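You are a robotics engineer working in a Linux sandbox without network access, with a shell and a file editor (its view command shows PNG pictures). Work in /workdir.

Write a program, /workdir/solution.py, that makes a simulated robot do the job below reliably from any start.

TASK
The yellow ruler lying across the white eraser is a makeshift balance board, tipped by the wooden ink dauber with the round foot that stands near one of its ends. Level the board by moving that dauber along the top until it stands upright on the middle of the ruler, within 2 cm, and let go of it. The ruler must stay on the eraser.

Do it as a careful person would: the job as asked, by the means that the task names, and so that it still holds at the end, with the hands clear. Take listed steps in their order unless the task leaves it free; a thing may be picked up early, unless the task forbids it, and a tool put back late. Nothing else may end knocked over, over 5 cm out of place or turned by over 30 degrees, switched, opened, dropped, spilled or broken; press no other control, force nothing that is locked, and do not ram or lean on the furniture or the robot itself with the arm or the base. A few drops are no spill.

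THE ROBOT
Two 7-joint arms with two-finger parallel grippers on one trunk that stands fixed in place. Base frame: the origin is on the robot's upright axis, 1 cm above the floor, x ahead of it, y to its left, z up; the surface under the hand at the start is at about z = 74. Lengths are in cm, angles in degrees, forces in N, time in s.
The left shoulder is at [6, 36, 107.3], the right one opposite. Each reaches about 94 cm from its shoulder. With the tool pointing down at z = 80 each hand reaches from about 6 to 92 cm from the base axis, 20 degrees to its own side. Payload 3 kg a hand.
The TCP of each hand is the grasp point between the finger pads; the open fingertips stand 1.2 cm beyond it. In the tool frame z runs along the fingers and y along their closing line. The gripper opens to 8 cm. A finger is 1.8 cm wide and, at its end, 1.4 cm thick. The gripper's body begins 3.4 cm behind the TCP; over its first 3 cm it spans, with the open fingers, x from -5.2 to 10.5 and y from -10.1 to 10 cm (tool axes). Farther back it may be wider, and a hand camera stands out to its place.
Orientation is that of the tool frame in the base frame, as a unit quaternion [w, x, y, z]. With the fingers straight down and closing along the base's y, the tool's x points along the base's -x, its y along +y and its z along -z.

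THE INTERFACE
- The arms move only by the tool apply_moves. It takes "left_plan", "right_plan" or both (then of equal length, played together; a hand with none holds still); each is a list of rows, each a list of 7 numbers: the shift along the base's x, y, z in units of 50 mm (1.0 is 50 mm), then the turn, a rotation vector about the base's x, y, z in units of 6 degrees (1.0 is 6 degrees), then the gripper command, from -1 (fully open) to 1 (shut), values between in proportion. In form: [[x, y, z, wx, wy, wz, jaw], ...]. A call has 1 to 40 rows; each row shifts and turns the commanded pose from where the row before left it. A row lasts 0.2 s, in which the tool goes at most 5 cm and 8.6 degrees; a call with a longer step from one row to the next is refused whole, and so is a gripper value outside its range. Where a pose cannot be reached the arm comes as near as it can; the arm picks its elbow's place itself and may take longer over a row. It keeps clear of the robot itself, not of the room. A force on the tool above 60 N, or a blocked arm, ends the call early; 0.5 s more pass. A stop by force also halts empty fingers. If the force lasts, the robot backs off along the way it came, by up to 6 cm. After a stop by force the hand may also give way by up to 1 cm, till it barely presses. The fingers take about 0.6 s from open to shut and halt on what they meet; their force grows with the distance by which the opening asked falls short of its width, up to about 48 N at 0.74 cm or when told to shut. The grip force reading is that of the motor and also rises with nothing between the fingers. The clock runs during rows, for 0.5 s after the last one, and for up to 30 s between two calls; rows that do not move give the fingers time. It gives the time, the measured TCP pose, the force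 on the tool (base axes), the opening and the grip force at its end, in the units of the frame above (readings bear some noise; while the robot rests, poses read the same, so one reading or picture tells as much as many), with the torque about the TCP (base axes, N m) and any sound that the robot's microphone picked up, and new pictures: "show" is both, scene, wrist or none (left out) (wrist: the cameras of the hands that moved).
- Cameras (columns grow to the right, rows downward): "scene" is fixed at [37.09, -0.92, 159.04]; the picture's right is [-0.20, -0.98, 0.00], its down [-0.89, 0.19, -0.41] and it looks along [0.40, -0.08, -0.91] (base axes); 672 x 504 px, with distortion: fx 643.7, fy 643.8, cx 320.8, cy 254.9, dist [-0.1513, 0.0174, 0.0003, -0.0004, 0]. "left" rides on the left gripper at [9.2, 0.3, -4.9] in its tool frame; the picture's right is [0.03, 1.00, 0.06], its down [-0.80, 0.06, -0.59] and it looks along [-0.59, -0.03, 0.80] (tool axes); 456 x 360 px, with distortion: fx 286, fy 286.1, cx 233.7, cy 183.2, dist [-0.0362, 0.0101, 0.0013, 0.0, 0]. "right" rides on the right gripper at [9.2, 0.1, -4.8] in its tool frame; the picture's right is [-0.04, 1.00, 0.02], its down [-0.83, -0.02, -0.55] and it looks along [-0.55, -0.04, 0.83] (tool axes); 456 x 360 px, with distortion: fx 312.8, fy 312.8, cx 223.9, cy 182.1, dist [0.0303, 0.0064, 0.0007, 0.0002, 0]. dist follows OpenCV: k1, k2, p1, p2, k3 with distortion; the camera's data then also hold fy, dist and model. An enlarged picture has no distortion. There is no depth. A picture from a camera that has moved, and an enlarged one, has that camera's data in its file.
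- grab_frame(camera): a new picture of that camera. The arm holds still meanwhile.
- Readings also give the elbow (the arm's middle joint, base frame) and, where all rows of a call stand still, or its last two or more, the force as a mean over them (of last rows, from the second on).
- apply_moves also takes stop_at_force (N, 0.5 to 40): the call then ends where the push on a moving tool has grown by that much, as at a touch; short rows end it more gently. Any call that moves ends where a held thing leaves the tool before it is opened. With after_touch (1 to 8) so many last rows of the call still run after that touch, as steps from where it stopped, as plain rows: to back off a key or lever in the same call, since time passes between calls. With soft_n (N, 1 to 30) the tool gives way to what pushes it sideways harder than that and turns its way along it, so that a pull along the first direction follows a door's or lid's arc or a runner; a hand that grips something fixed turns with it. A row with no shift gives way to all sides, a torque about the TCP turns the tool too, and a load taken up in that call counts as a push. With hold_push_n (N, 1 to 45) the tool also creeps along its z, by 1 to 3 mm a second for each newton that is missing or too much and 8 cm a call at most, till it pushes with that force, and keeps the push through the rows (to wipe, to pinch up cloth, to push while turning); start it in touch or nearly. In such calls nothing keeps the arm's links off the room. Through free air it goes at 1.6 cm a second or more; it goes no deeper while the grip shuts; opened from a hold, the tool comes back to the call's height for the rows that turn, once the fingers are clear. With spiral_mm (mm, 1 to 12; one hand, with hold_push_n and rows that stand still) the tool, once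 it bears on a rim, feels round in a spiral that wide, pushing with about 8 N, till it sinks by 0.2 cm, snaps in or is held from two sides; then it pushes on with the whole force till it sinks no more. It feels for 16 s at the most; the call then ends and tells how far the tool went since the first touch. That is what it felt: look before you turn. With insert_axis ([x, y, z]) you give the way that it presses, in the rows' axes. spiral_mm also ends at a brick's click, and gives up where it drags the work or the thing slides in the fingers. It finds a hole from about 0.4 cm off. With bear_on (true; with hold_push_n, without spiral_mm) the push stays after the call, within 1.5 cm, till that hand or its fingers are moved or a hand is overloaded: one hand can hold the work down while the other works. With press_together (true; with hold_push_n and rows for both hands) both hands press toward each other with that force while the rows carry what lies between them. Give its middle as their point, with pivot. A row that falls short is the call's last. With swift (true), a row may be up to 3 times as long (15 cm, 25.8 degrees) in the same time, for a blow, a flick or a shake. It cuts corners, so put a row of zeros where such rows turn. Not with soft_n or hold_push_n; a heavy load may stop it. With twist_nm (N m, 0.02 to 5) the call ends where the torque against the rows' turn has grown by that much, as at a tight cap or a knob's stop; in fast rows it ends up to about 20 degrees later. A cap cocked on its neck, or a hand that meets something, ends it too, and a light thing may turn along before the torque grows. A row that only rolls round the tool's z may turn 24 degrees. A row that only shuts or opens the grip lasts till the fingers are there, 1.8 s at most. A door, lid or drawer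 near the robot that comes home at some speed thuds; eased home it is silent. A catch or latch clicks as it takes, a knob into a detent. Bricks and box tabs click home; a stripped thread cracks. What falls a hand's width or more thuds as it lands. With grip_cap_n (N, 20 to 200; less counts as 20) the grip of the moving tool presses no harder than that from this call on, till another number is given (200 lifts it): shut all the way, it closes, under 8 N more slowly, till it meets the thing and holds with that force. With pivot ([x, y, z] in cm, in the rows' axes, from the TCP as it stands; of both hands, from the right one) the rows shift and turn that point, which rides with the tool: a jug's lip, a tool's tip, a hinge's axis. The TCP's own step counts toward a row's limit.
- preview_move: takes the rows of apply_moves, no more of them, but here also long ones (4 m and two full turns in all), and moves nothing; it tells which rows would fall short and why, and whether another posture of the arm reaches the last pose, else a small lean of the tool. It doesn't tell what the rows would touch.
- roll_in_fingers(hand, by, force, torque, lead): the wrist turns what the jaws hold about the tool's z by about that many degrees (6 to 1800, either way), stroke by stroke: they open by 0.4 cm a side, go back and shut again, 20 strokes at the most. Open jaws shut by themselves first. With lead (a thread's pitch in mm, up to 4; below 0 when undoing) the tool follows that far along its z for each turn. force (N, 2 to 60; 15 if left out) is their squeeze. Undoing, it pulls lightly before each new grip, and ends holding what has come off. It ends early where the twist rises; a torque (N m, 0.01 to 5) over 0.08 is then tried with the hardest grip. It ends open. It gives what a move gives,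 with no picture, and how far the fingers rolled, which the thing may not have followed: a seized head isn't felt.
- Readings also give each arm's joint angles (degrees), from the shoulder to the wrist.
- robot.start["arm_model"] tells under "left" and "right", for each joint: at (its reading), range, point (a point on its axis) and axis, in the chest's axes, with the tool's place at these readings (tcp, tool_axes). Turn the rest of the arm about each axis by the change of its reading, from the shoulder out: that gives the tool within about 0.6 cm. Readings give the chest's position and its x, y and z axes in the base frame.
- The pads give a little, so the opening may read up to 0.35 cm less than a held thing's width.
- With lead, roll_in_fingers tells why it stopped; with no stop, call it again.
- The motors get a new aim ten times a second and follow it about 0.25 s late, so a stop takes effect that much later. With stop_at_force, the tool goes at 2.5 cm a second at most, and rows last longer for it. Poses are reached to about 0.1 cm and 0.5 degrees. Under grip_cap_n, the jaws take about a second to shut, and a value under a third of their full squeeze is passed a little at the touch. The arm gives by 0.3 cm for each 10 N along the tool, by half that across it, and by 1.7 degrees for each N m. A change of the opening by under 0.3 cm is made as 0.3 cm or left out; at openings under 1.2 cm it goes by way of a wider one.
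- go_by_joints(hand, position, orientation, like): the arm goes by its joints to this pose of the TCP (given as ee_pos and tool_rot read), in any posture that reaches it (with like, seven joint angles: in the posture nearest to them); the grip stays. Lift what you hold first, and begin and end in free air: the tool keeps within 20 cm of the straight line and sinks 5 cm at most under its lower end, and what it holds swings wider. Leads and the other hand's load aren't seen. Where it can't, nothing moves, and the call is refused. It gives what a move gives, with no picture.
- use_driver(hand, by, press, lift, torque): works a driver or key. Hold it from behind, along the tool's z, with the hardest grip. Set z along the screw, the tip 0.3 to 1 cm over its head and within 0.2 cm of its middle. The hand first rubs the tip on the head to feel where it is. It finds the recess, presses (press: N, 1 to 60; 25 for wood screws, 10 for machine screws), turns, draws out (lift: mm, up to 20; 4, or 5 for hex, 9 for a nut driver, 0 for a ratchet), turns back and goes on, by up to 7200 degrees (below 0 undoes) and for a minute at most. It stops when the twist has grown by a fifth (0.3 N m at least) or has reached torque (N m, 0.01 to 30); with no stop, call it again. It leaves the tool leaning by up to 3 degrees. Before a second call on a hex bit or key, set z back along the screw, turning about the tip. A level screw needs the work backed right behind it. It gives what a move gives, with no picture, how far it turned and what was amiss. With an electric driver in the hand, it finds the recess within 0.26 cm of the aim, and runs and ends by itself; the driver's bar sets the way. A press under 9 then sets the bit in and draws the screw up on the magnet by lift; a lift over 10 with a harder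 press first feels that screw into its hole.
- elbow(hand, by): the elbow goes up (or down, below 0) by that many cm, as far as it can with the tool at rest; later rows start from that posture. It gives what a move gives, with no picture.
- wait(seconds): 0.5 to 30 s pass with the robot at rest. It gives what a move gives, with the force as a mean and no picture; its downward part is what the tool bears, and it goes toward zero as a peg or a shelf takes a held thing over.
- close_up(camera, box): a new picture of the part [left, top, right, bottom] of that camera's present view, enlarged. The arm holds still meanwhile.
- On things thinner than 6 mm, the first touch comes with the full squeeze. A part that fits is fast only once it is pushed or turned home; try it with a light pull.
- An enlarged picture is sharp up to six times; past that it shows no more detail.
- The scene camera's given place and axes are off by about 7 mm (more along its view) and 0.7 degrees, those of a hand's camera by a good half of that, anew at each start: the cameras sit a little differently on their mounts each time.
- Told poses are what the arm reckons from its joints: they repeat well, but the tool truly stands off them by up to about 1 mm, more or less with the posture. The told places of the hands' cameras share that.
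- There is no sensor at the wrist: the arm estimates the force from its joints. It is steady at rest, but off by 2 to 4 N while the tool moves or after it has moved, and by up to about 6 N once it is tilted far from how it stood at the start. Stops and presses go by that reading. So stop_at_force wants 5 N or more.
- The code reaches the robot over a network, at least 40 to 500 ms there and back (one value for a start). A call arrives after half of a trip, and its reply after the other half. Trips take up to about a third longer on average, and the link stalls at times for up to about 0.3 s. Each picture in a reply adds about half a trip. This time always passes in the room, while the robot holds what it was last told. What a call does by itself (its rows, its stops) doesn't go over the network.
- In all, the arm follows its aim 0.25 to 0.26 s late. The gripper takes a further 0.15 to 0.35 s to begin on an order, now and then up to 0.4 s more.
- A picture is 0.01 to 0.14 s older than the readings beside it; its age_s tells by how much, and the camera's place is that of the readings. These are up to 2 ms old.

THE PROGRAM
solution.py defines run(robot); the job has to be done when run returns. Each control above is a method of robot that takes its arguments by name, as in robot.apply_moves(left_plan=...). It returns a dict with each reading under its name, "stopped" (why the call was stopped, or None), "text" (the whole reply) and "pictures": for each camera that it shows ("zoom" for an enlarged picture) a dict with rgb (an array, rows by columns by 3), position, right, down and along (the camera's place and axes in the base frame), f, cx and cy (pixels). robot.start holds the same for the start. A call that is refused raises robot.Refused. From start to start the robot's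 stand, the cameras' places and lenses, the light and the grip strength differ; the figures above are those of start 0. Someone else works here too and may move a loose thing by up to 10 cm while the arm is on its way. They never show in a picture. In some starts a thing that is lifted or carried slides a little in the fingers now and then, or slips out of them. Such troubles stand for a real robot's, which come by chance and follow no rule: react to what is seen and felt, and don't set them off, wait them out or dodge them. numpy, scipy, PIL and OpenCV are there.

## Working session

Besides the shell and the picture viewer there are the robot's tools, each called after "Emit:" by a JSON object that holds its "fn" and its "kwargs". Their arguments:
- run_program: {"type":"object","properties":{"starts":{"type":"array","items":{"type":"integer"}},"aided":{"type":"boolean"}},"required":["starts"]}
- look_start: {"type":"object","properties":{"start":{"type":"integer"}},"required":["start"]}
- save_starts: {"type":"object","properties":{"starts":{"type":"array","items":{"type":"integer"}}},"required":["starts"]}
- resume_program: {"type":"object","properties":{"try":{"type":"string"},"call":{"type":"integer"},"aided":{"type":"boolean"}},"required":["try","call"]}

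Start 0 reads:
clock: 0.0
left_ee_pos: [55.28, 10.29, 100.68]
left_tool_rot: [0.0, 0.0, 1.0, 0.0]
left_ft_force: [0.0, 0.0, 0.0]
left_wrist_torque: [0.0, 0.0, 0.0]
left_opening: 8.0
left_grasp_force: 0.1
left_joint angles: [21.0, 5.5, 6.7, 121.7, -0.8, 52.8, 28.2]
left_elbow: [16.11, 31.09, 137.99]
right_ee_pos: [51.32, -41.21, 94.73]
right_tool_rot: [0.0, 0.0, 1.0, 0.0]
right_ft_force: [0.0, 0.0, 0.0]
right_wrist_torque: [0.0, 0.0, 0.0]
right_opening: 8.0
right_grasp_force: 0.1
right_joint angles: [-7.4, -4.5, 0.8, 144.4, 0.1, 40.2, -6.6]
right_elbow: [11.71, -36.61, 139.48]
chest position: [0.01, 0.01, 107.29]
chest axes: [[1.0, 0.0002, 0.0], [-0.0002, 1.0, 0.0], [0.0, 0.0, 1.0]]
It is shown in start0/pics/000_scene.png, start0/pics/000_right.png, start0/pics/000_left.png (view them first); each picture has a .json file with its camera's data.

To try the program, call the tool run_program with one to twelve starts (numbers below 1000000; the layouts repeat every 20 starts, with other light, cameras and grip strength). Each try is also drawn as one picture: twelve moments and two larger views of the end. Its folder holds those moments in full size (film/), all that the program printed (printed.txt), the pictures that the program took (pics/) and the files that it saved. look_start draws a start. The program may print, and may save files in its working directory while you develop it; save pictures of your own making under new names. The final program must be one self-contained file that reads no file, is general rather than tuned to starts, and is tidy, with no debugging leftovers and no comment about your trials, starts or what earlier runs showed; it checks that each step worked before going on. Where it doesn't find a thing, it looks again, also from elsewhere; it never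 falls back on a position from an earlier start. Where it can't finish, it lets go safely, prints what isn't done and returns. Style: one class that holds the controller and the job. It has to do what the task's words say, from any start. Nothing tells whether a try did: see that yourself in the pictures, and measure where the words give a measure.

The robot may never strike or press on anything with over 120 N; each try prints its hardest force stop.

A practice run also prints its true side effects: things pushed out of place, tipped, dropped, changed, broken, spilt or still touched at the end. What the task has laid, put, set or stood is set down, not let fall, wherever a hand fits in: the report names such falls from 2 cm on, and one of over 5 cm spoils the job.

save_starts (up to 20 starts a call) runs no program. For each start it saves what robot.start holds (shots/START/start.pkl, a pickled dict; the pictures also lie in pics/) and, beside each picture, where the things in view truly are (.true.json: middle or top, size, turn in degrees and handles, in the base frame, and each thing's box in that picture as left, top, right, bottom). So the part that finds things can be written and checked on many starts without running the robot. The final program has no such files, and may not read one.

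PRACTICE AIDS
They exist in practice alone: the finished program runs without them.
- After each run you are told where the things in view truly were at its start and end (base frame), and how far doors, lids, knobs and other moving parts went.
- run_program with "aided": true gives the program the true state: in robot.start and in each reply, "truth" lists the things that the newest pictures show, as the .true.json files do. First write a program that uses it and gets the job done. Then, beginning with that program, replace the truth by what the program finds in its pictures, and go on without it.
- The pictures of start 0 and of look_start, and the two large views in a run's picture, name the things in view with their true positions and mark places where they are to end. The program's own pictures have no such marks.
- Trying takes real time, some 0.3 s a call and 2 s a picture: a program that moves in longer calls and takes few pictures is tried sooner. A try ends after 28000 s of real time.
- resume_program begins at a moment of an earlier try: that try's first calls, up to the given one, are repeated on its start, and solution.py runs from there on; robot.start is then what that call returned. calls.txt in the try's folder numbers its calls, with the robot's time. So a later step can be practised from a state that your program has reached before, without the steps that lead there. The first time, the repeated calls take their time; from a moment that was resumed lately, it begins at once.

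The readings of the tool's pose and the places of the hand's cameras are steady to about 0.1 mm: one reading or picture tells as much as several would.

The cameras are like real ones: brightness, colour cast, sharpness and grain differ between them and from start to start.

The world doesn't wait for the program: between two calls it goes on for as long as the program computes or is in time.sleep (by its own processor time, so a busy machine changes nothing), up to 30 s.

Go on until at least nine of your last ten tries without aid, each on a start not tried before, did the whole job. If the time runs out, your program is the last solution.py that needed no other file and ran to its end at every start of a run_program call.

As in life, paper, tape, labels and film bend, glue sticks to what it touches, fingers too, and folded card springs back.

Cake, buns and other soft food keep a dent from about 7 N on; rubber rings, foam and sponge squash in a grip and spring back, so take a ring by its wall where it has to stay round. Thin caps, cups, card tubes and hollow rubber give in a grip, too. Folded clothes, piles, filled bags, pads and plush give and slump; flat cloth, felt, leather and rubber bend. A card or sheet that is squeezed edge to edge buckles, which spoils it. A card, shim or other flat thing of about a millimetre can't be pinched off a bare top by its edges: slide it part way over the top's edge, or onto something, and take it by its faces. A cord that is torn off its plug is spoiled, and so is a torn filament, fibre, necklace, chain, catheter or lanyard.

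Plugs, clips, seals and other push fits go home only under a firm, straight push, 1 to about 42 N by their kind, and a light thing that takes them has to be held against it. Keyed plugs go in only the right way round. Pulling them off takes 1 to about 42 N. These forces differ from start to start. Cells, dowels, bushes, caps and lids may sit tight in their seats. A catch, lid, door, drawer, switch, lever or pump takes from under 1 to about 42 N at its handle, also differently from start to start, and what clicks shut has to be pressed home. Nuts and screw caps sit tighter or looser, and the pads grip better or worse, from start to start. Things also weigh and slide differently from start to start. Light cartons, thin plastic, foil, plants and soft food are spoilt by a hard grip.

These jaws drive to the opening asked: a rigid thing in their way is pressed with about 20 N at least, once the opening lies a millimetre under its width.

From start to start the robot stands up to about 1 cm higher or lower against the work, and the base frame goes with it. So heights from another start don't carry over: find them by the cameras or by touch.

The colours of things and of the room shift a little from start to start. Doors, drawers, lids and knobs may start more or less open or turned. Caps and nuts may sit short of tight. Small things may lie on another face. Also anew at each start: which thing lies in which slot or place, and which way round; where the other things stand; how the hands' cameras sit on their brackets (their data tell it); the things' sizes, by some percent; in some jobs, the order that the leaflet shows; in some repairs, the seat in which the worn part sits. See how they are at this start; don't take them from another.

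```bash
cd /workdir && ls -laR . | head -50 && cat start0/pics/*.json; nproc; python3 -V
```

```text
.:
total 16
drwxr-xr-x  4 agent agent 4096 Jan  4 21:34 .
drwxr-xr-x 22 root  root  4096 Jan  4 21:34 ..
drwxr-xr-x  2 agent agent 4096 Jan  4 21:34 pics
drwxr-xr-x  3 agent agent 4096 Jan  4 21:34 start0

./pics:
total 8
drwxr-xr-x 2 agent agent 4096 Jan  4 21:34 .
drwxr-xr-x 4 agent agent 4096 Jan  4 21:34 ..

./start0:
total 12
drwxr-xr-x 3 agent agent 4096 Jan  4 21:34 .
drwxr-xr-x 4 agent agent 4096 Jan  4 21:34 ..
drwxr-xr-x 2 agent agent 4096 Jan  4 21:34 pics

./start0/pics:
total 900
drwxr-xr-x 2 agent agent   4096 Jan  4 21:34 .
drwxr-xr-x 3 agent agent   4096 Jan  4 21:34 ..
-rw-r--r-- 1 agent agent    270 Jan  1  1970 000_left.json
-rw-r--r-- 1 agent agent 191575 Jan  1  1970 000_left.png
-rw-r--r-- 1 agent agent    274 Jan  1  1970 000_right.json
-rw-r--r-- 1 agent agent 227353 Jan  1  1970 000_right.png
-rw-r--r-- 1 agent agent    276 Jan  1  1970 000_scene.json
-rw-r--r-- 1 agent agent 476623 Jan  1  1970 000_scene.png
{"position": [46.18, 10.55, 105.55], "right": [-0.0327, 0.998, -0.0541], "down": [0.8046, 0.0584, 0.591], "along": [0.593, -0.0243, -0.8049], "f": 286.0, "cx": 233.7, "cy": 183.2, "fy": 286.1, "dist": [-0.0362, 0.0101, 0.0013, 0.0, 0], "model": "radial", "age_s": 0.096}{"position": [42.02, -41.06, 99.44], "right": [0.0403, 0.9991, -0.0158], "down": [0.833, -0.0249, 0.5527], "along": [0.5518, -0.0353, -0.8333], "f": 312.8, "cx": 223.9, "cy": 182.1, "fy": 312.8, "dist": [0.0303, 0.0064, 0.0007, 0.0002, 0], "model": "radial", "age_s": 0.113}{"position": [37.09, -0.92, 159.04], "right": [-0.2044, -0.9789, 0.0], "down": [-0.8935, 0.1866, -0.4085], "along": [0.3999, -0.0835, -0.9128], "f": 643.7, "cx": 320.8, "cy": 254.9, "fy": 643.8, "dist": [-0.1513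, 0.0174, 0.0003, -0.0004, 0], "model": "radial", "age_s": 0.088}2
Python 3.13.15
```

View /workdir/start0/pics/000_scene.png

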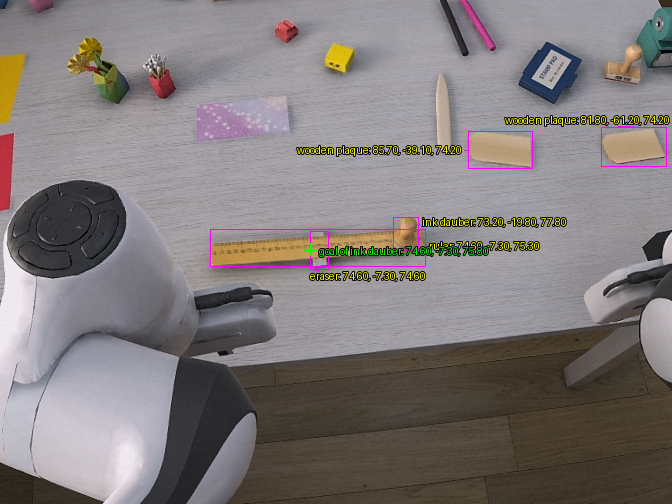

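View /workdir/start0/pics/000_right.png

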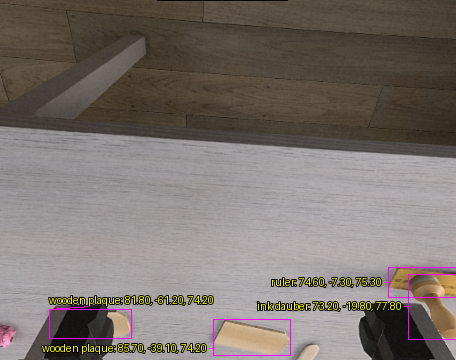

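View /workdir/start0/pics/000_left.png

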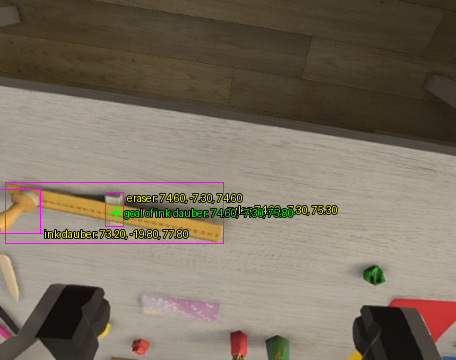

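Emit:
{"fn": "save_starts", "kwargs": {"starts": [0,1,2,3,4,5,6,7,8,9,10,11,12,13,14,15,16,17,18,19]}}

```text
shots/0: start.pkl, pics/000_scene.true.json, pics/000_right.true.json, pics/000_left.true.json
shots/1: start.pkl, pics/000_scene.true.json, pics/000_right.true.json, pics/000_left.true.json
shots/2: start.pkl, pics/000_scene.true.json, pics/000_right.true.json, pics/000_left.true.json
shots/3: start.pkl, pics/000_scene.true.json, pics/000_right.true.json, pics/000_left.true.json
shots/4: start.pkl, pics/000_scene.true.json, pics/000_right.true.json, pics/000_left.true.json
shots/5: start.pkl, pics/000_scene.true.json, pics/000_right.true.json, pics/000_left.true.json
shots/6: start.pkl, pics/000_scene.true.json, pics/000_right.true.json, pics/000_left.true.json
shots/7: start.pkl, pics/000_scene.true.json, pics/000_right.true.json, pics/000_left.true.json
shots/8: start.pkl, pics/000_scene.true.json, pics/000_right.true.json, pics/000_left.true.json
shots/9: start.pkl, pics/000_scene.true.json, pics/000_right.true.json, pics/000_left.true.json
shots/10: start.pkl, pics/000_scene.true.json, pics/000_right.true.json, pics/000_left.true.json
shots/11: start.pkl, pics/000_scene.true.json, pics/000_right.true.json, pics/000_left.true.json
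shots/12: start.pkl, pics/000_scene.true.json, pics/000_right.true.json, pics/000_left.true.json
shots/13: start.pkl, pics/000_scene.true.json, pics/000_right.true.json, pics/000_left.true.json
shots/14: start.pkl, pics/000_scene.true.json, pics/000_right.true.json, pics/000_left.true.json
shots/15: start.pkl, pics/000_scene.true.json, pics/000_right.true.json, pics/000_left.true.json
shots/16: start.pkl, pics/000_scene.true.json, pics/000_right.true.json, pics/000_left.true.json
shots/17: start.pkl, pics/000_scene.true.json, pics/000_right.true.json, pics/000_left.true.json
shots/18: start.pkl, pics/000_scene.true.json, pics/000_right.true.json, pics/000_left.true.json
shots/19: start.pkl, pics/000_scene.true.json, pics/000_right.true.json, pics/000_left.true.json
```

```bash
cd /workdir && ls shots/0 shots/0/pics && cat shots/0/pics/000_scene.true.json; python3 -c "
import pickle
d=pickle.load(open('shots/0/start.pkl','rb'))
for k,v in d.items():
    if k=='pictures':
        for c,p in v.items(): print(c,{a:(b if a!='rgb' else b.shape) for a,b in p.items()})
    else: print(k,repr(v))
"
```

```text
shots/0:
pics
start.pkl

shots/0/pics:
000_left.json
000_left.png
000_left.true.json
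000_right.json
000_right.png
000_right.true.json
000_scene.json
000_scene.png
000_scene.true.json
{"time_s": 0.0, "things": [{"name": "ink dauber", "centre": [73.2, -19.8, 77.8], "size": [3.1, 3.1, 6.5], "yaw": -94.0, "tilt": 4, "foot_top_z": [74.4, 81.2], "box": [393, 217, 418, 250]}, {"name": "ruler", "centre": [74.6, -7.3, 75.3], "size": [31.2, 3.4, 0.3], "yaw": -96.0, "tilt": 4, "foot_top_z": [74.0, 76.7], "box": [210, 229, 425, 266]}, {"name": "eraser", "centre": [74.6, -7.3, 74.6], "size": [5.5, 2.1, 1.1], "yaw": -6.0, "tilt": 0, "foot_top_z": [74.0, 75.1], "box": [310, 231, 328, 269]}, {"name": "wooden plaque", "centre": [85.7, -39.1, 74.2], "size": [10.0, 5.6, 0.4], "yaw": -109.0, "tilt": 0, "foot_top_z": [74.0, 74.4], "box": [468, 131, 532, 168]}, {"name": "wooden plaque", "centre": [81.8, -61.2, 74.2], "size": [10.0, 5.6, 0.4], "yaw": -92.0, "tilt": 0, "foot_top_z": [74.0, 74.4], "box": [601, 127, 666, 166]}]}stopped None
text 'clock: 0.0\nleft_ee_pos: [55.28, 10.29, 100.68]\nleft_tool_rot: [0.0, 0.0, 1.0, 0.0]\nleft_ft_force: [0.0, 0.0, 0.0]\nleft_wrist_torque: [0.0, 0.0, 0.0]\nleft_opening: 8.0\nleft_grasp_force: 0.1\nleft_joint angles: [21.0, 5.5, 6.7, 121.7, -0.8, 52.8, 28.2]\nleft_elbow: [16.11, 31.09, 137.99]\nright_ee_pos: [51.32, -41.21, 94.73]\nright_tool_rot: [0.0, 0.0, 1.0, 0.0]\nright_ft_force: [0.0, 0.0, 0.0]\nright_wrist_torque: [0.0, 0.0, 0.0]\nright_opening: 8.0\nright_grasp_force: 0.1\nright_joint angles: [-7.4, -4.5, 0.8, 144.4, 0.1, 40.2, -6.6]\nright_elbow: [11.71, -36.61, 139.48]\nchest position: [0.01, 0.01, 107.29]\nchest axes: [[1.0, 0.0002, 0.0], [-0.0002, 1.0, 0.0], [0.0, 0.0, 1.0]]'
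clock 0.0
left_ee_pos [55.28, 10.29, 100.68]
left_tool_rot [0.0, 0.0, 1.0, 0.0]
left_ft_force [0.0, 0.0, 0.0]
left_wrist_torque [0.0, 0.0, 0.0]
left_opening 8.0
left_grasp_force 0.1
left_joint angles [21.0, 5.5, 6.7, 121.7, -0.8, 52.8, 28.2]
left_elbow [16.11, 31.09, 137.99]
right_ee_pos [51.32, -41.21, 94.73]
right_tool_rot [0.0, 0.0, 1.0, 0.0]
right_ft_force [0.0, 0.0, 0.0]
right_wrist_torque [0.0, 0.0, 0.0]
right_opening 8.0
right_grasp_force 0.1
right_joint angles [-7.4, -4.5, 0.8, 144.4, 0.1, 40.2, -6.6]
right_elbow [11.71, -36.61, 139.48]
chest position [0.01, 0.01, 107.29]
chest axes [[1.0, 0.0002, 0.0], [-0.0002, 1.0, 0.0], [0.0, 0.0, 1.0]]
scene {'position': array([ 37.09,  -0.92, 159.04]), 'right': array([-0.2044, -0.9789,  0.    ]), 'down': array([-0.8935,  0.1866, -0.4085]), 'along': array([ 0.3999, -0.0835, -0.9128]), 'f': 643.7, 'cx': 320.8, 'cy': 254.9, 'fy': 643.8, 'dist': array([-0.1513,  0.0174,  0.0003, -0.0004,  0.    ]), 'model': 'radial', 'age_s': 0.088, 'rgb': (504, 672, 3)}
right {'position': array([ 42.02, -41.06,  99.44]), 'right': array([ 0.0403,  0.9991, -0.0158]), 'down': array([ 0.833 , -0.0249,  0.5527]), 'along': array([ 0.5518, -0.0353, -0.8333]), 'f': 312.8, 'cx': 223.9, 'cy': 182.1, 'fy': 312.8, 'dist': array([0.0303, 0.0064, 0.0007, 0.0002, 0.    ]), 'model': 'radial', 'age_s': 0.113, 'rgb': (360, 456, 3)}
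left {'position': array([ 46.18,  10.55, 105.55]), 'right': array([-0.0327,  0.998 , -0.0541]), 'down': array([0.8046, 0.0584, 0.591 ]), 'along': array([ 0.593 , -0.0243, -0.8049]), 'f': 286.0, 'cx': 233.7, 'cy': 183.2, 'fy': 286.1, 'dist': array([-0.0362,  0.0101,  0.0013,  0.    ,  0.    ]), 'model': 'radial', 'age_s': 0.096, 'rgb': (360, 456, 3)}
arm_model {'left': {'at': [21.0, 5.46, 6.68, 121.72, -0.78, 52.85, 28.16], 'range': [[-164.0, 164.0], [-99.0, 99.0], [-164.0, 164.0], [6.0, 174.0], [-164.0, 164.0], [-33.0, 179.0], [-209.0, 119.0]], 'point': [[6.0, 36.0, 0.0], [6.0, 36.0, 0.0], [8.81, 34.92, 31.46], [16.08, 31.1, 30.68], [47.52, 14.42, 14.07], [47.52, 14.42, 14.07], [55.28, 10.27, 3.37]], 'axis': [[0.0, 0.0, -1.0], [0.3584, 0.9336, 0.0], [-0.0889, 0.0341, -0.9955], [0.4641, 0.8857, -0.0111], [-0.7029, 0.3759, 0.6038], [0.4715, 0.8819, -0.0002], [0.0, 0.0002, 1.0]], 'slides': [False, False, False, False, False, False, False], 'tcp': [55.28, 10.27, -6.63], 'tool_axes': [[-1.0, -0.0005, 0.0], [-0.0005, 1.0, -0.0002], [0.0, -0.0002, -1.0]]}, 'right': {'at': [-7.4, -4.54, 0.82, 144.37, 0.12, 40.16, -6.62], 'range': [[-164.0, 164.0], [-99.0, 99.0], [-164.0, 164.0], [6.0, 174.0], [-164.0, 164.0], [-33.0, 179.0], [-209.0, 119.0]], 'point': [[6.0, -36.0, 0.0], [6.0, -36.0, 0.0], [3.52, -35.68, 31.5], [11.69, -36.62, 32.15], [42.56, -40.21, 8.14], [42.56, -40.21, 8.14], [51.3, -41.23, -2.56]], 'axis': [[0.0, 0.0, 1.0], [0.1288, 0.9917, 0.0], [-0.0785, 0.0102, 0.9969], [0.1146, 0.9934, -0.0011], [0.6408, -0.0748, -0.7641], [0.1162, 0.9932, 0.0002], [0.0002, 0.0002, -1.0]], 'slides': [False, False, False, False, False, False, False], 'tcp': [51.3, -41.23, -12.56], 'tool_axes': [[-1.0, 0.0009, -0.0002], [0.0009, 1.0, 0.0002], [0.0002, 0.0002, -1.0]]}}
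```

```bash
cd /workdir && python3 -c "
import pickle,json,numpy as np
from PIL import Image
for s in range(20):
    d=pickle.load(open(f'shots/{s}/start.pkl','rb'))
    t=json.load(open(f'shots/{s}/pics/000_scene.true.json'))
    print(s,d['left_ee_pos'],d['right_ee_pos'],d['pictures']['scene']['position'],d['pictures']['scene']['rgb'].shape)
    for o in (t if isinstance(t,list) else t.get('things',t)):
        print('    ',o)
for k in range(4):
    ims=[pickle.load(open(f'shots/{s}/start.pkl','rb'))['pictures']['scene']['rgb'] for s in range(k*6,min(20,k*6+6))]
    W=Image.new('RGB',(672*3,504*2))
    for i,m in enumerate(ims): W.paste(Image.fromarray(m),(672*(i%3),504*(i//3)))
    W.save(f'pics/m{k}.png')
" | cut -c1-260 | head -70
```

```text
0 [55.28, 10.29, 100.68] [51.32, -41.21, 94.73] [ 37.09  -0.92 159.04] (504, 672, 3)
     {'name': 'ink dauber', 'centre': [73.2, -19.8, 77.8], 'size': [3.1, 3.1, 6.5], 'yaw': -94.0, 'tilt': 4, 'foot_top_z': [74.4, 81.2], 'box': [393, 217, 418, 250]}
     {'name': 'ruler', 'centre': [74.6, -7.3, 75.3], 'size': [31.2, 3.4, 0.3], 'yaw': -96.0, 'tilt': 4, 'foot_top_z': [74.0, 76.7], 'box': [210, 229, 425, 266]}
     {'name': 'eraser', 'centre': [74.6, -7.3, 74.6], 'size': [5.5, 2.1, 1.1], 'yaw': -6.0, 'tilt': 0, 'foot_top_z': [74.0, 75.1], 'box': [310, 231, 328, 269]}
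     {'name': 'wooden plaque', 'centre': [85.7, -39.1, 74.2], 'size': [10.0, 5.6, 0.4], 'yaw': -109.0, 'tilt': 0, 'foot_top_z': [74.0, 74.4], 'box': [468, 131, 532, 168]}
     {'name': 'wooden plaque', 'centre': [81.8, -61.2, 74.2], 'size': [10.0, 5.6, 0.4], 'yaw': -92.0, 'tilt': 0, 'foot_top_z': [74.0, 74.4], 'box': [601, 127, 666, 166]}
1 [58.33, 17.56, 99.02] [60.07, -24.06, 104.35] [ 86.6   -5.   155.92] (504, 672, 3)
     {'name': 'ink dauber', 'centre': [69.3, -12.2, 79.6], 'size': [3.1, 3.1, 6.5], 'yaw': -92.0, 'tilt': 4, 'foot_top_z': [76.2, 82.9], 'box': [278, 376, 307, 407]}
     {'name': 'ruler', 'centre': [70.2, 0.3, 77.1], 'size': [31.2, 3.4, 0.3], 'yaw': -94.0, 'tilt': 4, 'foot_top_z': [75.8, 78.4], 'box': [270, 381, 518, 416]}
     {'name': 'eraser', 'centre': [70.2, 0.3, 76.3], 'size': [5.5, 2.1, 1.1], 'yaw': -4.0, 'tilt': 0, 'foot_top_z': [75.8, 76.9], 'box': [383, 377, 401, 422]}
     {'name': 'wooden plaque', 'centre': [81.0, -32.7, 76.0], 'size': [10.0, 5.6, 0.4], 'yaw': -101.0, 'tilt': 0, 'foot_top_z': [75.8, 76.2], 'box': [82, 460, 171, 522]}
     {'name': 'crumpled green paper ball', 'centre': [80.0, 39.4, 77.1], 'size': [3.6, 3.5, 2.6], 'yaw': -114.0, 'tilt': 0, 'foot_top_z': [75.8, 78.4], 'box': [691, 454, 695, 471]}
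     {'name': 'cotton swab', 'centre': [94.4, 20.8, 79.6], 'size': [0.5, 0.5, 7.5], 'yaw': -73.0, 'tilt': 14, 'foot_top_z': [75.9, 83.3]}
     {'name': 'cotton swab', 'centre': [94.8, 20.3, 79.5], 'size': [0.5, 0.5, 7.5], 'yaw': -156.0, 'tilt': 20, 'foot_top_z': [75.9, 83.1]}
     {'name': 'cotton swab', 'centre': [95.1, 20.9, 79.6], 'size': [0.5, 0.5, 7.5], 'yaw': -130.0, 'tilt': 22, 'foot_top_z': [76.0, 83.2]}
     {'name': 'cotton swab', 'centre': [95.3, 20.5, 79.3], 'size': [0.5, 0.5, 7.5], 'yaw': -90.0, 'tilt': 27, 'foot_top_z': [75.9, 82.8]}
     {'name': 'cotton swab', 'centre': [95.3, 20.8, 79.3], 'size': [0.5, 0.5, 7.5], 'yaw': -116.0, 'tilt': 29, 'foot_top_z': [75.9, 82.7]}
     {'name': 'cotton swab', 'centre': [95.5, 20.9, 79.6], 'size': [0.5, 0.5, 7.5], 'yaw': -144.0, 'tilt': 13, 'foot_top_z': [75.9, 83.3]}
     {'name': 'bone folder', 'centre': [92.9, -24.9, 76.1], 'size': [14.9, 2.2, 0.6], 'yaw': 7.0, 'tilt': 0, 'foot_top_z': [75.8, 76.3]}
     {'name': 'red paper vase', 'centre': [95.1, 20.7, 78.0], 'size': [3.8, 3.6, 4.4], 'yaw': -106.0, 'tilt': 0, 'foot_top_z': [75.8, 80.2]}
     {'name': 'wooden plaque', 'centre': [80.4, -49.1, 76.0], 'size': [10.0, 5.6, 0.4], 'yaw': -97.0, 'tilt': 0, 'foot_top_z': [75.8, 76.2], 'box': [-4, 460, 45, 513]}
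     {'name': 'lilac blossom paper', 'centre': [95.9, 8.5, 75.9], 'corners': [[99.0, 0.8, 75.8], [100.1, 15.8, 75.8], [92.6, 16.3, 76.0], [91.5, 1.3, 76.0]], 'top_z': 76.2, 'own_corners': [[100.1, 15.8, 75.8], [99.0, 0.8, 75.8], [99.0, 0.8, 75.8], [100.0, 15.8
2 [59.8, 26.85, 100.93] [51.3, -21.33, 96.28] [ 41.78  -5.35 159.55] (504, 672, 3)
     {'name': 'ink dauber', 'centre': [69.8, -3.2, 78.2], 'size': [3.1, 3.1, 6.5], 'yaw': -86.0, 'tilt': 4, 'foot_top_z': [74.9, 81.6], 'box': [403, 235, 430, 264]}
     {'name': 'ruler', 'centre': [69.2, 9.5, 75.8], 'size': [31.2, 3.4, 0.3], 'yaw': -87.0, 'tilt': 4, 'foot_top_z': [74.4, 77.1], 'box': [231, 161, 436, 274]}
     {'name': 'eraser', 'centre': [69.2, 9.5, 75.0], 'size': [5.5, 2.1, 1.1], 'yaw': 3.0, 'tilt': 0, 'foot_top_z': [74.4, 75.5], 'box': [319, 199, 347, 238]}
     {'name': 'wooden plaque', 'centre': [85.1, -22.3, 74.6], 'size': [10.0, 5.6, 0.4], 'yaw': -139.0, 'tilt': 0, 'foot_top_z': [74.4, 74.8], 'box': [549, 194, 603, 264]}
     {'name': 'crumpled green paper ball', 'centre': [81.6, 53.7, 75.7], 'size': [3.6, 3.5, 2.6], 'yaw': -104.0, 'tilt': 0, 'foot_top_z': [74.4, 77.0]}
     {'name': 'lilac blossom paper', 'centre': [93.7, 20.9, 74.6], 'corners': [[97.7, 13.6, 74.5], [96.9, 28.5, 74.5], [89.4, 28.1, 74.6], [90.2, 13.2, 74.6]], 'top_z': 74.8, 'own_corners': [[96.9, 28.5, 74.5], [97.7, 13.6, 74.5], [97.7, 13.6, 74.5], [96.9, 28
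     {'name': 'wooden plaque', 'centre': [85.4, -39.0, 74.6], 'size': [10.0, 5.6, 0.4], 'yaw': -106.0, 'tilt': 0, 'foot_top_z': [74.4, 74.8], 'box': [645, 247, 690, 312]}
3 [64.56, 26.97, 96.51] [58.41, -29.94, 96.62] [ 43.58 -16.62 161.68] (504, 672, 3)
     {'name': 'ink dauber', 'centre': [67.7, -13.8, 78.8], 'size': [3.1, 3.1, 6.5], 'yaw': -94.0, 'tilt': 4, 'foot_top_z': [75.5, 82.2], 'box': [402, 266, 429, 291]}
     {'name': 'ruler', 'centre': [69.2, -1.2, 76.4], 'size': [31.2, 3.4, 0.3], 'yaw': -97.0, 'tilt': 4, 'foot_top_z': [75.0, 77.7], 'box': [273, 141, 435, 304]}
     {'name': 'crumpled green paper ball', 'centre': [82.2, 35.0, 76.3], 'size': [3.6, 3.5, 2.6], 'yaw': -152.0, 'tilt': 0, 'foot_top_z': [75.0, 77.6], 'box': [221, 20, 242, 42]}
     {'name': 'wooden plaque', 'centre': [76.9, -32.9, 75.2], 'size': [10.0, 5.6, 0.4], 'yaw': -55.0, 'tilt': 0, 'foot_top_z': [75.0, 75.4], 'box': [520, 297, 589, 337]}
     {'name': 'bone folder', 'centre': [83.1, -19.5, 75.3], 'size': [15.3, 2.3, 0.6], 'yaw': -66.0, 'tilt': 0, 'foot_top_z': [75.0, 75.6], 'box': [455, 212, 555, 244]}
     {'name': 'wooden plaque', 'centre': [76.8, -50.3, 75.2], 'size': [10.0, 5.6, 0.4], 'yaw': -102.0, 'tilt': 0, 'foot_top_z': [75.0, 75.4]}
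     {'name': 'eraser', 'centre': [69.2, -1.2, 75.6], 'size': [5.5, 2.1, 1.1], 'yaw': -7.0, 'tilt': 0, 'foot_top_z': [75.0, 76.1], 'box': [334, 205, 370, 240]}
     {'name': 'cotton swab', 'centre': [98.3, 25.9, 78.9], 'size': [0.4, 0.4, 6.7], 'yaw': -58.0, 'tilt': 12, 'foot_top_z': [75.5, 82.2]}
     {'name': 'cotton swab', 'centre': [98.3, 26.3, 78.5], 'size': [0.4, 0.4, 6.7], 'yaw': -83.0, 'tilt': 14, 'foot_top_z': [75.2, 81.9]}
     {'name': 'cotton swab', 'centre': [98.5, 26.2, 78.5], 'size': [0.4, 0.4, 6.7], 'yaw': -127.0, 'tilt': 13, 'foot_top_z': [75.2, 81.9]}
     {'name': 'cotton swab', 'centre': [98.6, 27.0, 78.5], 'size': [0.4, 0.4, 6.7], 'yaw': -174.0, 'tilt': 15, 'foot_top_z': [75.2, 81.8]}
     {'name': 'cotton swab', 'centre': [98.6, 26.8, 78.5], 'size': [0.4, 0.4, 6.7], 'yaw': -56.0, 'tilt': 15, 'foot_top_z': [75.2, 81.8]}
     {'name': 'cotton swab', 'centre': [98.6, 25.7, 78.4], 'size': [0.4, 0.4, 6.7], 'yaw': -166.0, 'tilt': 20, 'foot_top_z': [75.2, 81.7]}
     {'name': 'cotton swab', 'centre': [98.7, 25.6, 78.5], 'size': [0.4, 0.4, 6.7], 'yaw': -114.0, 'tilt': 12, 'foot_top_z': [75.2, 81.9]}
     {'name': 'cotton swab', 'centre': [98.9, 26.2, 78.5], 'size': [0.4, 0.4, 6.7], 'yaw': -140.0, 'tilt': 22, 'foot_top_z': [75.3, 81.8]}
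     {'name': 'cotton swab', 'centre': [99.0, 25.8, 78.3], 'size': [0.4, 0.4, 6.7], 'yaw': -100.0, 'tilt': 27, 'foot_top_z': [75.1, 81.4]}
4 [51.51, 19.67, 98.25] [55.22, -27.81, 103.5] [ 85.56  -2.77 160.41] (504, 672, 3)
     {'name': 'ink dauber', 'centre': [69.3, -7.1, 79.6], 'size': [3.1, 3.1, 6.5], 'yaw': -94.0, 'tilt': 4, 'foot_top_z': [76.2, 82.9], 'box': [293, 368, 318, 396]}
     {'name': 'ruler', 'centre': [70.0, 5.2, 77.1], 'size': [31.2, 3.4, 0.3], 'yaw': -94.0, 'tilt': 4, 'foot_top_z': [75.8, 78.4], 'box': [281, 370, 517, 421]}
     {'name': 'eraser', 'centre': [70.0, 5.3, 76.3], 'size': [5.5, 2.1, 1.1], 'yaw': -4.0, 'tilt': 0, 'foot_top_z': [75.8, 76.9], 'box': [387, 375, 407, 419]}
     {'name': 'wooden plaque', 'centre': [80.3, -27.7, 76.0], 'size': [10.0, 5.6, 0.4], 'yaw': -68.0, 'tilt': 0, 'foot_top_z': [75.8, 76.2], 'box': [103, 428, 185, 492]}
     {'name': 'wooden plaque', 'centre': [79.0, -45.0, 76.0], 'size': [10.0, 5.6, 0.4], 'yaw': -75.0, 'tilt': 0, 'foot_top_z': [75.8, 76.2], 'box': [-15, 410, 60, 468]}
     {'name': 'crumpled green paper ball', 'centre': [82.0, 41.6, 77.1], 'size': [3.6, 3.5, 2.6], 'yaw': -149.0, 'tilt': 0, 'foot_top_z': [75.8, 78.4], 'box': [658, 486, 686, 515]}
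5 [49.01, 26.98, 99.66] [55.99, -17.27, 96.27] [ 82.21  -1.72 158.05] (504, 672, 3)
     {'name': 'ink dauber', 'centre': [70.3, 0.5, 78.1], 'size': [3.1, 3.1, 6.5], 'yaw': -85.0, 'tilt': 4, 'foot_top_z': [74.7, 81.4], 'box': [295, 385, 320, 411]}
     {'name': 'ruler', 'centre': [69.2, 13.5, 75.6], 'size': [31.2, 3.4, 0.3], 'yaw': -85.0, 'tilt': 4, 'foot_top_z': [74.3, 77.0], 'box': [285, 280, 489, 420]}
     {'name': 'eraser', 'centre': [69.2, 13.5, 74.9], 'size': [5.5, 2.1, 1.1], 'yaw': 5.0, 'tilt': 0, 'foot_top_z': [74.3, 75.4], 'box': [372, 329, 406, 371]}
     {'name': 'wooden plaque', 'centre': [85.4, -13.9, 74.5], 'size': [10.0, 5.6, 0.4], 'yaw': -65.0, 'tilt': 0, 'foot_top_z': [74.3, 74.7]}
     {'name': 'wooden plaque', 'centre': [87.1, -29.6, 74.5], 'size': [10.0, 5.6, 0.4], 'yaw': -92.0, 'tilt': 0, 'foot_top_z': [74.3, 74.7]}
     {'name': 'bone folder', 'centre': [90.1, -2.0, 74.6], 'size': [14.2, 2.1, 0.6], 'yaw': -14.0, 'tilt': 0, 'foot_top_z': [74.3, 74.9], 'box': [339, 492, 360, 517]}
6 [63.19, 21.51, 103.76] [63.16, -25.4, 99.67] [ 77.69  -4.27 161.29] (504, 672, 3)
     {'name': 'ink dauber', 'centre': [70.2, -6.8, 78.6], 'size': [3.1, 3.1, 6.5], 'yaw': -88.0, 'tilt': 4, 'foot_top_z': [75.2, 81.9], 'box': [289, 372, 314, 395]}
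     {'name': 'ruler', 'centre': [70.1, 6.2, 76.2], 'size': [31.2, 3.4, 0.3], 'yaw': -90.0, 'tilt': 4, 'foot_top_z': [74.8, 77.5], 'box': [280, 289, 488, 403]}
     {'name': 'eraser', 'centre': [70.1, 6.2, 75.4], 'size': [5.5, 2.1, 1.1], 'yaw': 0.0, 'tilt': 0, 'foot_top_z': [74.8, 75.9], 'box': [371, 326, 400, 366]}
     {'name': 'wooden plaque', 'centre': [81.5, -42.6, 75.0], 'size': [10.0, 5.6, 0.4], 'yaw': -80.0, 'tilt': 0, 'foot_top_z': [74.8, 75.2]}
     {'name': 'wooden plaque', 'centre': [88.5, -23.1, 75.0], 'size': [10.0, 5.6, 0.4], 'yaw': -86.0, 'tilt': 0, 'foot_top_z': [74.8, 75.2]}
     {'name': 'bone folder', 'centre': [91.0, -11.3, 75.1], 'size': [14.4, 2.1, 0.6], 'yaw': -55.0, 'tilt': 0, 'foot_top_z': [74.8, 75.4], 'box': [335, 491, 365, 523]}
     {'name': 'crumpled green paper ball', 'centre': [83.4, 41.0, 76.1], 'size': [3.6, 3.5, 2.6], 'yaw': -101.0, 'tilt': 0, 'foot_top_z': [74.8, 77.4], 'box': [624, 316, 647, 339]}
     {'name': 'crumpled pink paper ball', 'centre': [80.6, -53.7, 76.3], 'size': [3.5, 3.5, 2.9], 'yaw': -40.0, 'tilt': 0, 'foot_top_z': [74.8, 77.7]}Exception ignored on flushing sys.stdout:
BrokenPipeError: [Errno 32] Broken pipe
```

```bash
cd /workdir && cat > lst.py <<'E'
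import pickle,json,numpy as np,sys
from PIL import Image
S=[int(a) for a in sys.argv[1:]] or list(range(20))
for s in S:
    d=pickle.load(open(f'shots/{s}/start.pkl','rb'))
    T={}
    for c in ('scene','left','right'):
        for o in json.load(open(f'shots/{s}/pics/000_{c}.true.json'))['things']: T[o['name']]=o
    print(s,d['left_ee_pos'],d['right_ee_pos'],d['pictures']['scene']['position'],d['pictures']['scene']['f'],d['pictures']['left']['f'],d['left_tool_rot'],d['right_tool_rot'])
    for n in ('ink dauber','ruler','eraser'):
        o=T.get(n); print('    ',n,o and [o[k] for k in ('centre','size','yaw','tilt','foot_top_z')])
for k in range((len(S)+5)//6):
    ims=[pickle.load(open(f'shots/{s}/start.pkl','rb'))['pictures']['scene']['rgb'] for s in S[k*6:k*6+6]]
    W=Image.new('RGB',(672*3,504*2))
    for i,m in enumerate(ims): W.paste(Image.fromarray(m),(672*(i%3),504*(i//3)))
    W.save(f'pics/m{k}.png')
E
python3 lst.py
```

```text
0 [55.28, 10.29, 100.68] [51.32, -41.21, 94.73] [ 37.09  -0.92 159.04] 643.7 286.0 [0.0, 0.0, 1.0, 0.0] [0.0, 0.0, 1.0, 0.0]
     ink dauber [[73.2, -19.8, 77.8], [3.1, 3.1, 6.5], -94.0, 4, [74.4, 81.2]]
     ruler [[74.6, -7.3, 75.3], [31.2, 3.4, 0.3], -96.0, 4, [74.0, 76.7]]
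     eraser [[74.6, -7.3, 74.6], [5.5, 2.1, 1.1], -6.0, 0, [74.0, 75.1]]
1 [58.33, 17.56, 99.02] [60.07, -24.06, 104.35] [ 86.6   -5.   155.92] 618.6 304.7 [0.0, 0.0, 1.0, 0.0] [0.0, -0.001, 1.0, 0.0]
     ink dauber [[69.3, -12.2, 79.6], [3.1, 3.1, 6.5], -92.0, 4, [76.2, 82.9]]
     ruler [[70.2, 0.3, 77.1], [31.2, 3.4, 0.3], -94.0, 4, [75.8, 78.4]]
     eraser [[70.2, 0.3, 76.3], [5.5, 2.1, 1.1], -4.0, 0, [75.8, 76.9]]
2 [59.8, 26.85, 100.93] [51.3, -21.33, 96.28] [ 41.78  -5.35 159.55] 624.8 312.7 [0.0, 0.0, 1.0, 0.0] [0.0, 0.0, 1.0, 0.0]
     ink dauber [[69.8, -3.2, 78.2], [3.1, 3.1, 6.5], -86.0, 4, [74.9, 81.6]]
     ruler [[69.2, 9.5, 75.8], [31.2, 3.4, 0.3], -87.0, 4, [74.4, 77.1]]
     eraser [[69.2, 9.5, 75.0], [5.5, 2.1, 1.1], 3.0, 0, [74.4, 75.5]]
3 [64.56, 26.97, 96.51] [58.41, -29.94, 96.62] [ 43.58 -16.62 161.68] 618.6 313.9 [0.0, 0.0, 1.0, 0.0] [0.0, -0.001, 1.0, 0.0]
     ink dauber [[67.7, -13.8, 78.8], [3.1, 3.1, 6.5], -94.0, 4, [75.5, 82.2]]
     ruler [[69.2, -1.2, 76.4], [31.2, 3.4, 0.3], -97.0, 4, [75.0, 77.7]]
     eraser [[69.2, -1.2, 75.6], [5.5, 2.1, 1.1], -7.0, 0, [75.0, 76.1]]
4 [51.51, 19.67, 98.25] [55.22, -27.81, 103.5] [ 85.56  -2.77 160.41] 618.6 308.9 [0.0, 0.0, 1.0, 0.0] [0.001, 0.0, 1.0, 0.0]
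     ink dauber [[69.3, -7.1, 79.6], [3.1, 3.1, 6.5], -94.0, 4, [76.2, 82.9]]
     ruler [[70.0, 5.2, 77.1], [31.2, 3.4, 0.3], -94.0, 4, [75.8, 78.4]]
     eraser [[70.0, 5.3, 76.3], [5.5, 2.1, 1.1], -4.0, 0, [75.8, 76.9]]
5 [49.01, 26.98, 99.66] [55.99, -17.27, 96.27] [ 82.21  -1.72 158.05] 606.4 317.3 [0.001, 0.0, 1.0, 0.0] [0.0, 0.0, 1.0, 0.0]
     ink dauber [[70.3, 0.5, 78.1], [3.1, 3.1, 6.5], -85.0, 4, [74.7, 81.4]]
     ruler [[69.2, 13.5, 75.6], [31.2, 3.4, 0.3], -85.0, 4, [74.3, 77.0]]
     eraser [[69.2, 13.5, 74.9], [5.5, 2.1, 1.1], 5.0, 0, [74.3, 75.4]]
6 [63.19, 21.51, 103.76] [63.16, -25.4, 99.67] [ 77.69  -4.27 161.29] 612.5 336.8 [0.0, -0.001, 1.0, 0.0] [0.0, -0.001, 1.0, 0.0]
     ink dauber [[70.2, -6.8, 78.6], [3.1, 3.1, 6.5], -88.0, 4, [75.2, 81.9]]
     ruler [[70.1, 6.2, 76.2], [31.2, 3.4, 0.3], -90.0, 4, [74.8, 77.5]]
     eraser [[70.1, 6.2, 75.4], [5.5, 2.1, 1.1], 0.0, 0, [74.8, 75.9]]
7 [48.01, 22.78, 95.92] [62.27, -26.35, 102.94] [ 78.58  -3.95 160.21] 637.3 271.3 [-0.001, 0.0, 1.0, 0.0] [0.0, 0.0, 1.0, 0.0]
     ink dauber [[71.0, -9.3, 79.1], [3.1, 3.1, 6.5], -89.0, 4, [75.7, 82.4]]
     ruler [[70.9, 3.1, 76.6], [31.2, 3.4, 0.3], -89.0, 4, [75.3, 77.9]]
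     eraser [[70.9, 3.1, 75.8], [5.5, 2.1, 1.1], 1.0, 0, [75.3, 76.4]]
8 [61.77, 14.71, 103.82] [50.06, -36.13, 104.24] [ 77.87  -5.18 162.88] 572.7 321.0 [0.0, 0.0, 1.0, 0.0] [0.0, 0.002, 1.0, 0.0]
     ink dauber [[71.0, -16.6, 79.4], [3.1, 3.1, 6.5], -95.0, 4, [76.0, 82.7]]
     ruler [[72.3, -3.8, 77.0], [31.2, 3.4, 0.3], -96.0, 4, [75.6, 78.3]]
     eraser [[72.3, -3.7, 76.2], [5.5, 2.1, 1.1], -6.0, 0, [75.6, 76.7]]
9 [52.93, 24.53, 104.48] [62.22, -29.4, 99.31] [ 59.01  13.13 165.21] 618.6 293.8 [0.0, 0.0, 1.0, 0.0] [0.0, 0.0, 1.0, 0.0]
     ink dauber [[73.7, -4.1, 79.2], [3.1, 3.1, 6.5], -86.0, 4, [75.8, 82.6]]
     ruler [[73.2, 8.9, 76.8], [31.2, 3.4, 0.3], -88.0, 4, [75.4, 78.1]]
     eraser [[73.2, 8.9, 76.0], [5.5, 2.1, 1.1], 2.0, 0, [75.4, 76.5]]
10 [54.28, 15.35, 103.54] [54.9, -37.21, 95.01] [ 61.84 -24.09 165.29] 618.6 333.7 [-0.001, 0.0, 1.0, 0.0] [0.0, 0.0, 1.0, 0.0]
     ink dauber [[68.7, -13.9, 79.2], [3.1, 3.1, 6.5], -94.0, 4, [75.8, 82.6]]
     ruler [[69.6, -1.5, 76.7], [31.2, 3.4, 0.3], -94.0, 4, [75.4, 78.1]]
     eraser [[69.6, -1.4, 76.0], [5.5, 2.1, 1.1], -4.0, 0, [75.4, 76.5]]
11 [55.32, 36.96, 102.96] [48.07, -6.72, 103.3] [ 83.18  31.37 156.9 ] 585.0 349.0 [0.0, -0.001, 1.0, 0.0] [-0.002, 0.002, 1.0, 0.001]
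     ink dauber [[71.7, 5.2, 78.4], [3.1, 3.1, 6.5], -81.0, 4, [75.0, 81.7]]
     ruler [[70.3, 17.6, 75.9], [31.2, 3.4, 0.3], -83.0, 4, [74.6, 77.2]]
     eraser [[70.3, 17.7, 75.1], [5.5, 2.1, 1.1], 7.0, 0, [74.6, 75.7]]
12 [57.57, 13.16, 94.43] [53.83, -27.58, 101.25] [ 40.24  -6.08 159.31] 624.8 274.7 [0.0, 0.0, 1.0, 0.0] [0.0, 0.0, 1.0, 0.0]
     ink dauber [[69.6, -16.4, 79.4], [3.1, 3.1, 6.5], -94.0, 4, [76.0, 82.7]]
     ruler [[70.5, -4.0, 76.9], [31.2, 3.4, 0.3], -94.0, 4, [75.6, 78.2]]
     eraser [[70.5, -3.9, 76.1], [5.5, 2.1, 1.1], -4.0, 0, [75.6, 76.7]]
13 [52.91, 30.75, 96.21] [62.18, -25.68, 101.11] [ 52.08  22.23 160.94] 624.8 333.7 [0.0, 0.0, 1.0, 0.0] [0.0, 0.001, 1.0, 0.0]
     ink dauber [[73.4, -1.1, 78.0], [3.1, 3.1, 6.5], -84.0, 4, [74.7, 81.4]]
     ruler [[72.3, 12.0, 75.6], [31.2, 3.4, 0.3], -86.0, 4, [74.3, 76.9]]
     eraser [[72.3, 12.0, 74.8], [5.5, 2.1, 1.1], 4.0, 0, [74.3, 75.4]]
14 [57.15, 29.14, 101.83] [61.99, -24.52, 93.46] [ 67.22 -21.23 159.33] 618.6 320.5 [0.0, 0.0, 1.0, 0.0] [0.0, 0.0, 1.0, 0.0]
     ink dauber [[70.9, -7.7, 77.8], [3.1, 3.1, 6.5], -90.0, 4, [74.5, 81.2]]
     ruler [[70.8, 5.4, 75.4], [31.2, 3.4, 0.3], -90.0, 4, [74.1, 76.7]]
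     eraser [[70.8, 5.5, 74.6], [5.5, 2.1, 1.1], 0.0, 0, [74.1, 75.2]]
15 [44.73, 26.98, 95.43] [52.09, -18.71, 98.91] [ 74.15 -12.67 157.95] 611.6 354.7 [0.0, 0.0, 1.0, 0.0] [0.0, 0.0, 1.0, 0.0]
     ink dauber [[72.5, -3.4, 78.6], [3.1, 3.1, 6.5], -87.0, 4, [75.2, 81.9]]
     ruler [[71.9, 9.4, 76.1], [31.2, 3.4, 0.3], -87.0, 4, [74.8, 77.4]]
     eraser [[71.9, 9.4, 75.3], [5.5, 2.1, 1.1], 3.0, 0, [74.8, 75.9]]
16 [54.78, 19.95, 98.74] [48.46, -32.51, 100.26] [ 66.46  10.77 162.5 ] 606.4 320.6 [0.0, 0.0, 1.0, 0.0] [-0.001, 0.0, 1.0, 0.0]
     ink dauber [[72.2, -16.8, 78.2], [3.1, 3.1, 6.5], -94.0, 4, [74.9, 81.6]]
     ruler [[73.1, -4.4, 75.7], [31.2, 3.4, 0.3], -94.0, 4, [74.4, 77.1]]
     eraser [[73.1, -4.4, 75.0], [5.5, 2.1, 1.1], -4.0, 0, [74.4, 75.5]]
17 [56.38, 35.08, 93.4] [51.52, -18.39, 96.53] [ 90.97   6.28 157.65] 612.5 280.1 [0.0, 0.0, 1.0, 0.0] [-0.002, 0.003, 1.0, 0.0]
     ink dauber [[73.6, -0.3, 78.1], [3.1, 3.1, 6.5], -86.0, 4, [74.7, 81.4]]
     ruler [[72.5, 12.3, 75.6], [31.2, 3.4, 0.3], -86.0, 4, [74.3, 76.9]]
     eraser [[72.5, 12.3, 74.8], [5.5, 2.1, 1.1], 4.0, 0, [74.3, 75.4]]
18 [60.17, 20.24, 94.58] [54.15, -22.3, 99.61] [ 62.25 -10.85 160.73] 606.4 321.3 [0.0, 0.0, 1.0, 0.0] [0.0, -0.001, 1.0, 0.0]
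     ink dauber [[71.9, -7.3, 77.9], [3.1, 3.1, 6.5], -90.0, 4, [74.5, 81.2]]
     ruler [[72.0, 5.0, 75.4], [31.2, 3.4, 0.3], -90.0, 4, [74.1, 76.7]]
     eraser [[72.0, 5.1, 74.6], [5.5, 2.1, 1.1], 0.0, 0, [74.1, 75.2]]
19 [56.88, 24.38, 96.94] [64.78, -26.18, 100.57] [ 41.37   6.04 159.66] 612.5 305.6 [0.0, -0.001, 1.0, 0.0] [0.001, 0.001, 1.0, 0.001]
     ink dauber [[71.7, -6.4, 77.8], [3.1, 3.1, 6.5], -87.0, 4, [74.5, 81.2]]
     ruler [[71.1, 6.5, 75.4], [31.2, 3.4, 0.3], -88.0, 4, [74.1, 76.7]]
     eraser [[71.1, 6.5, 74.6], [5.5, 2.1, 1.1], 2.0, 0, [74.1, 75.2]]
```

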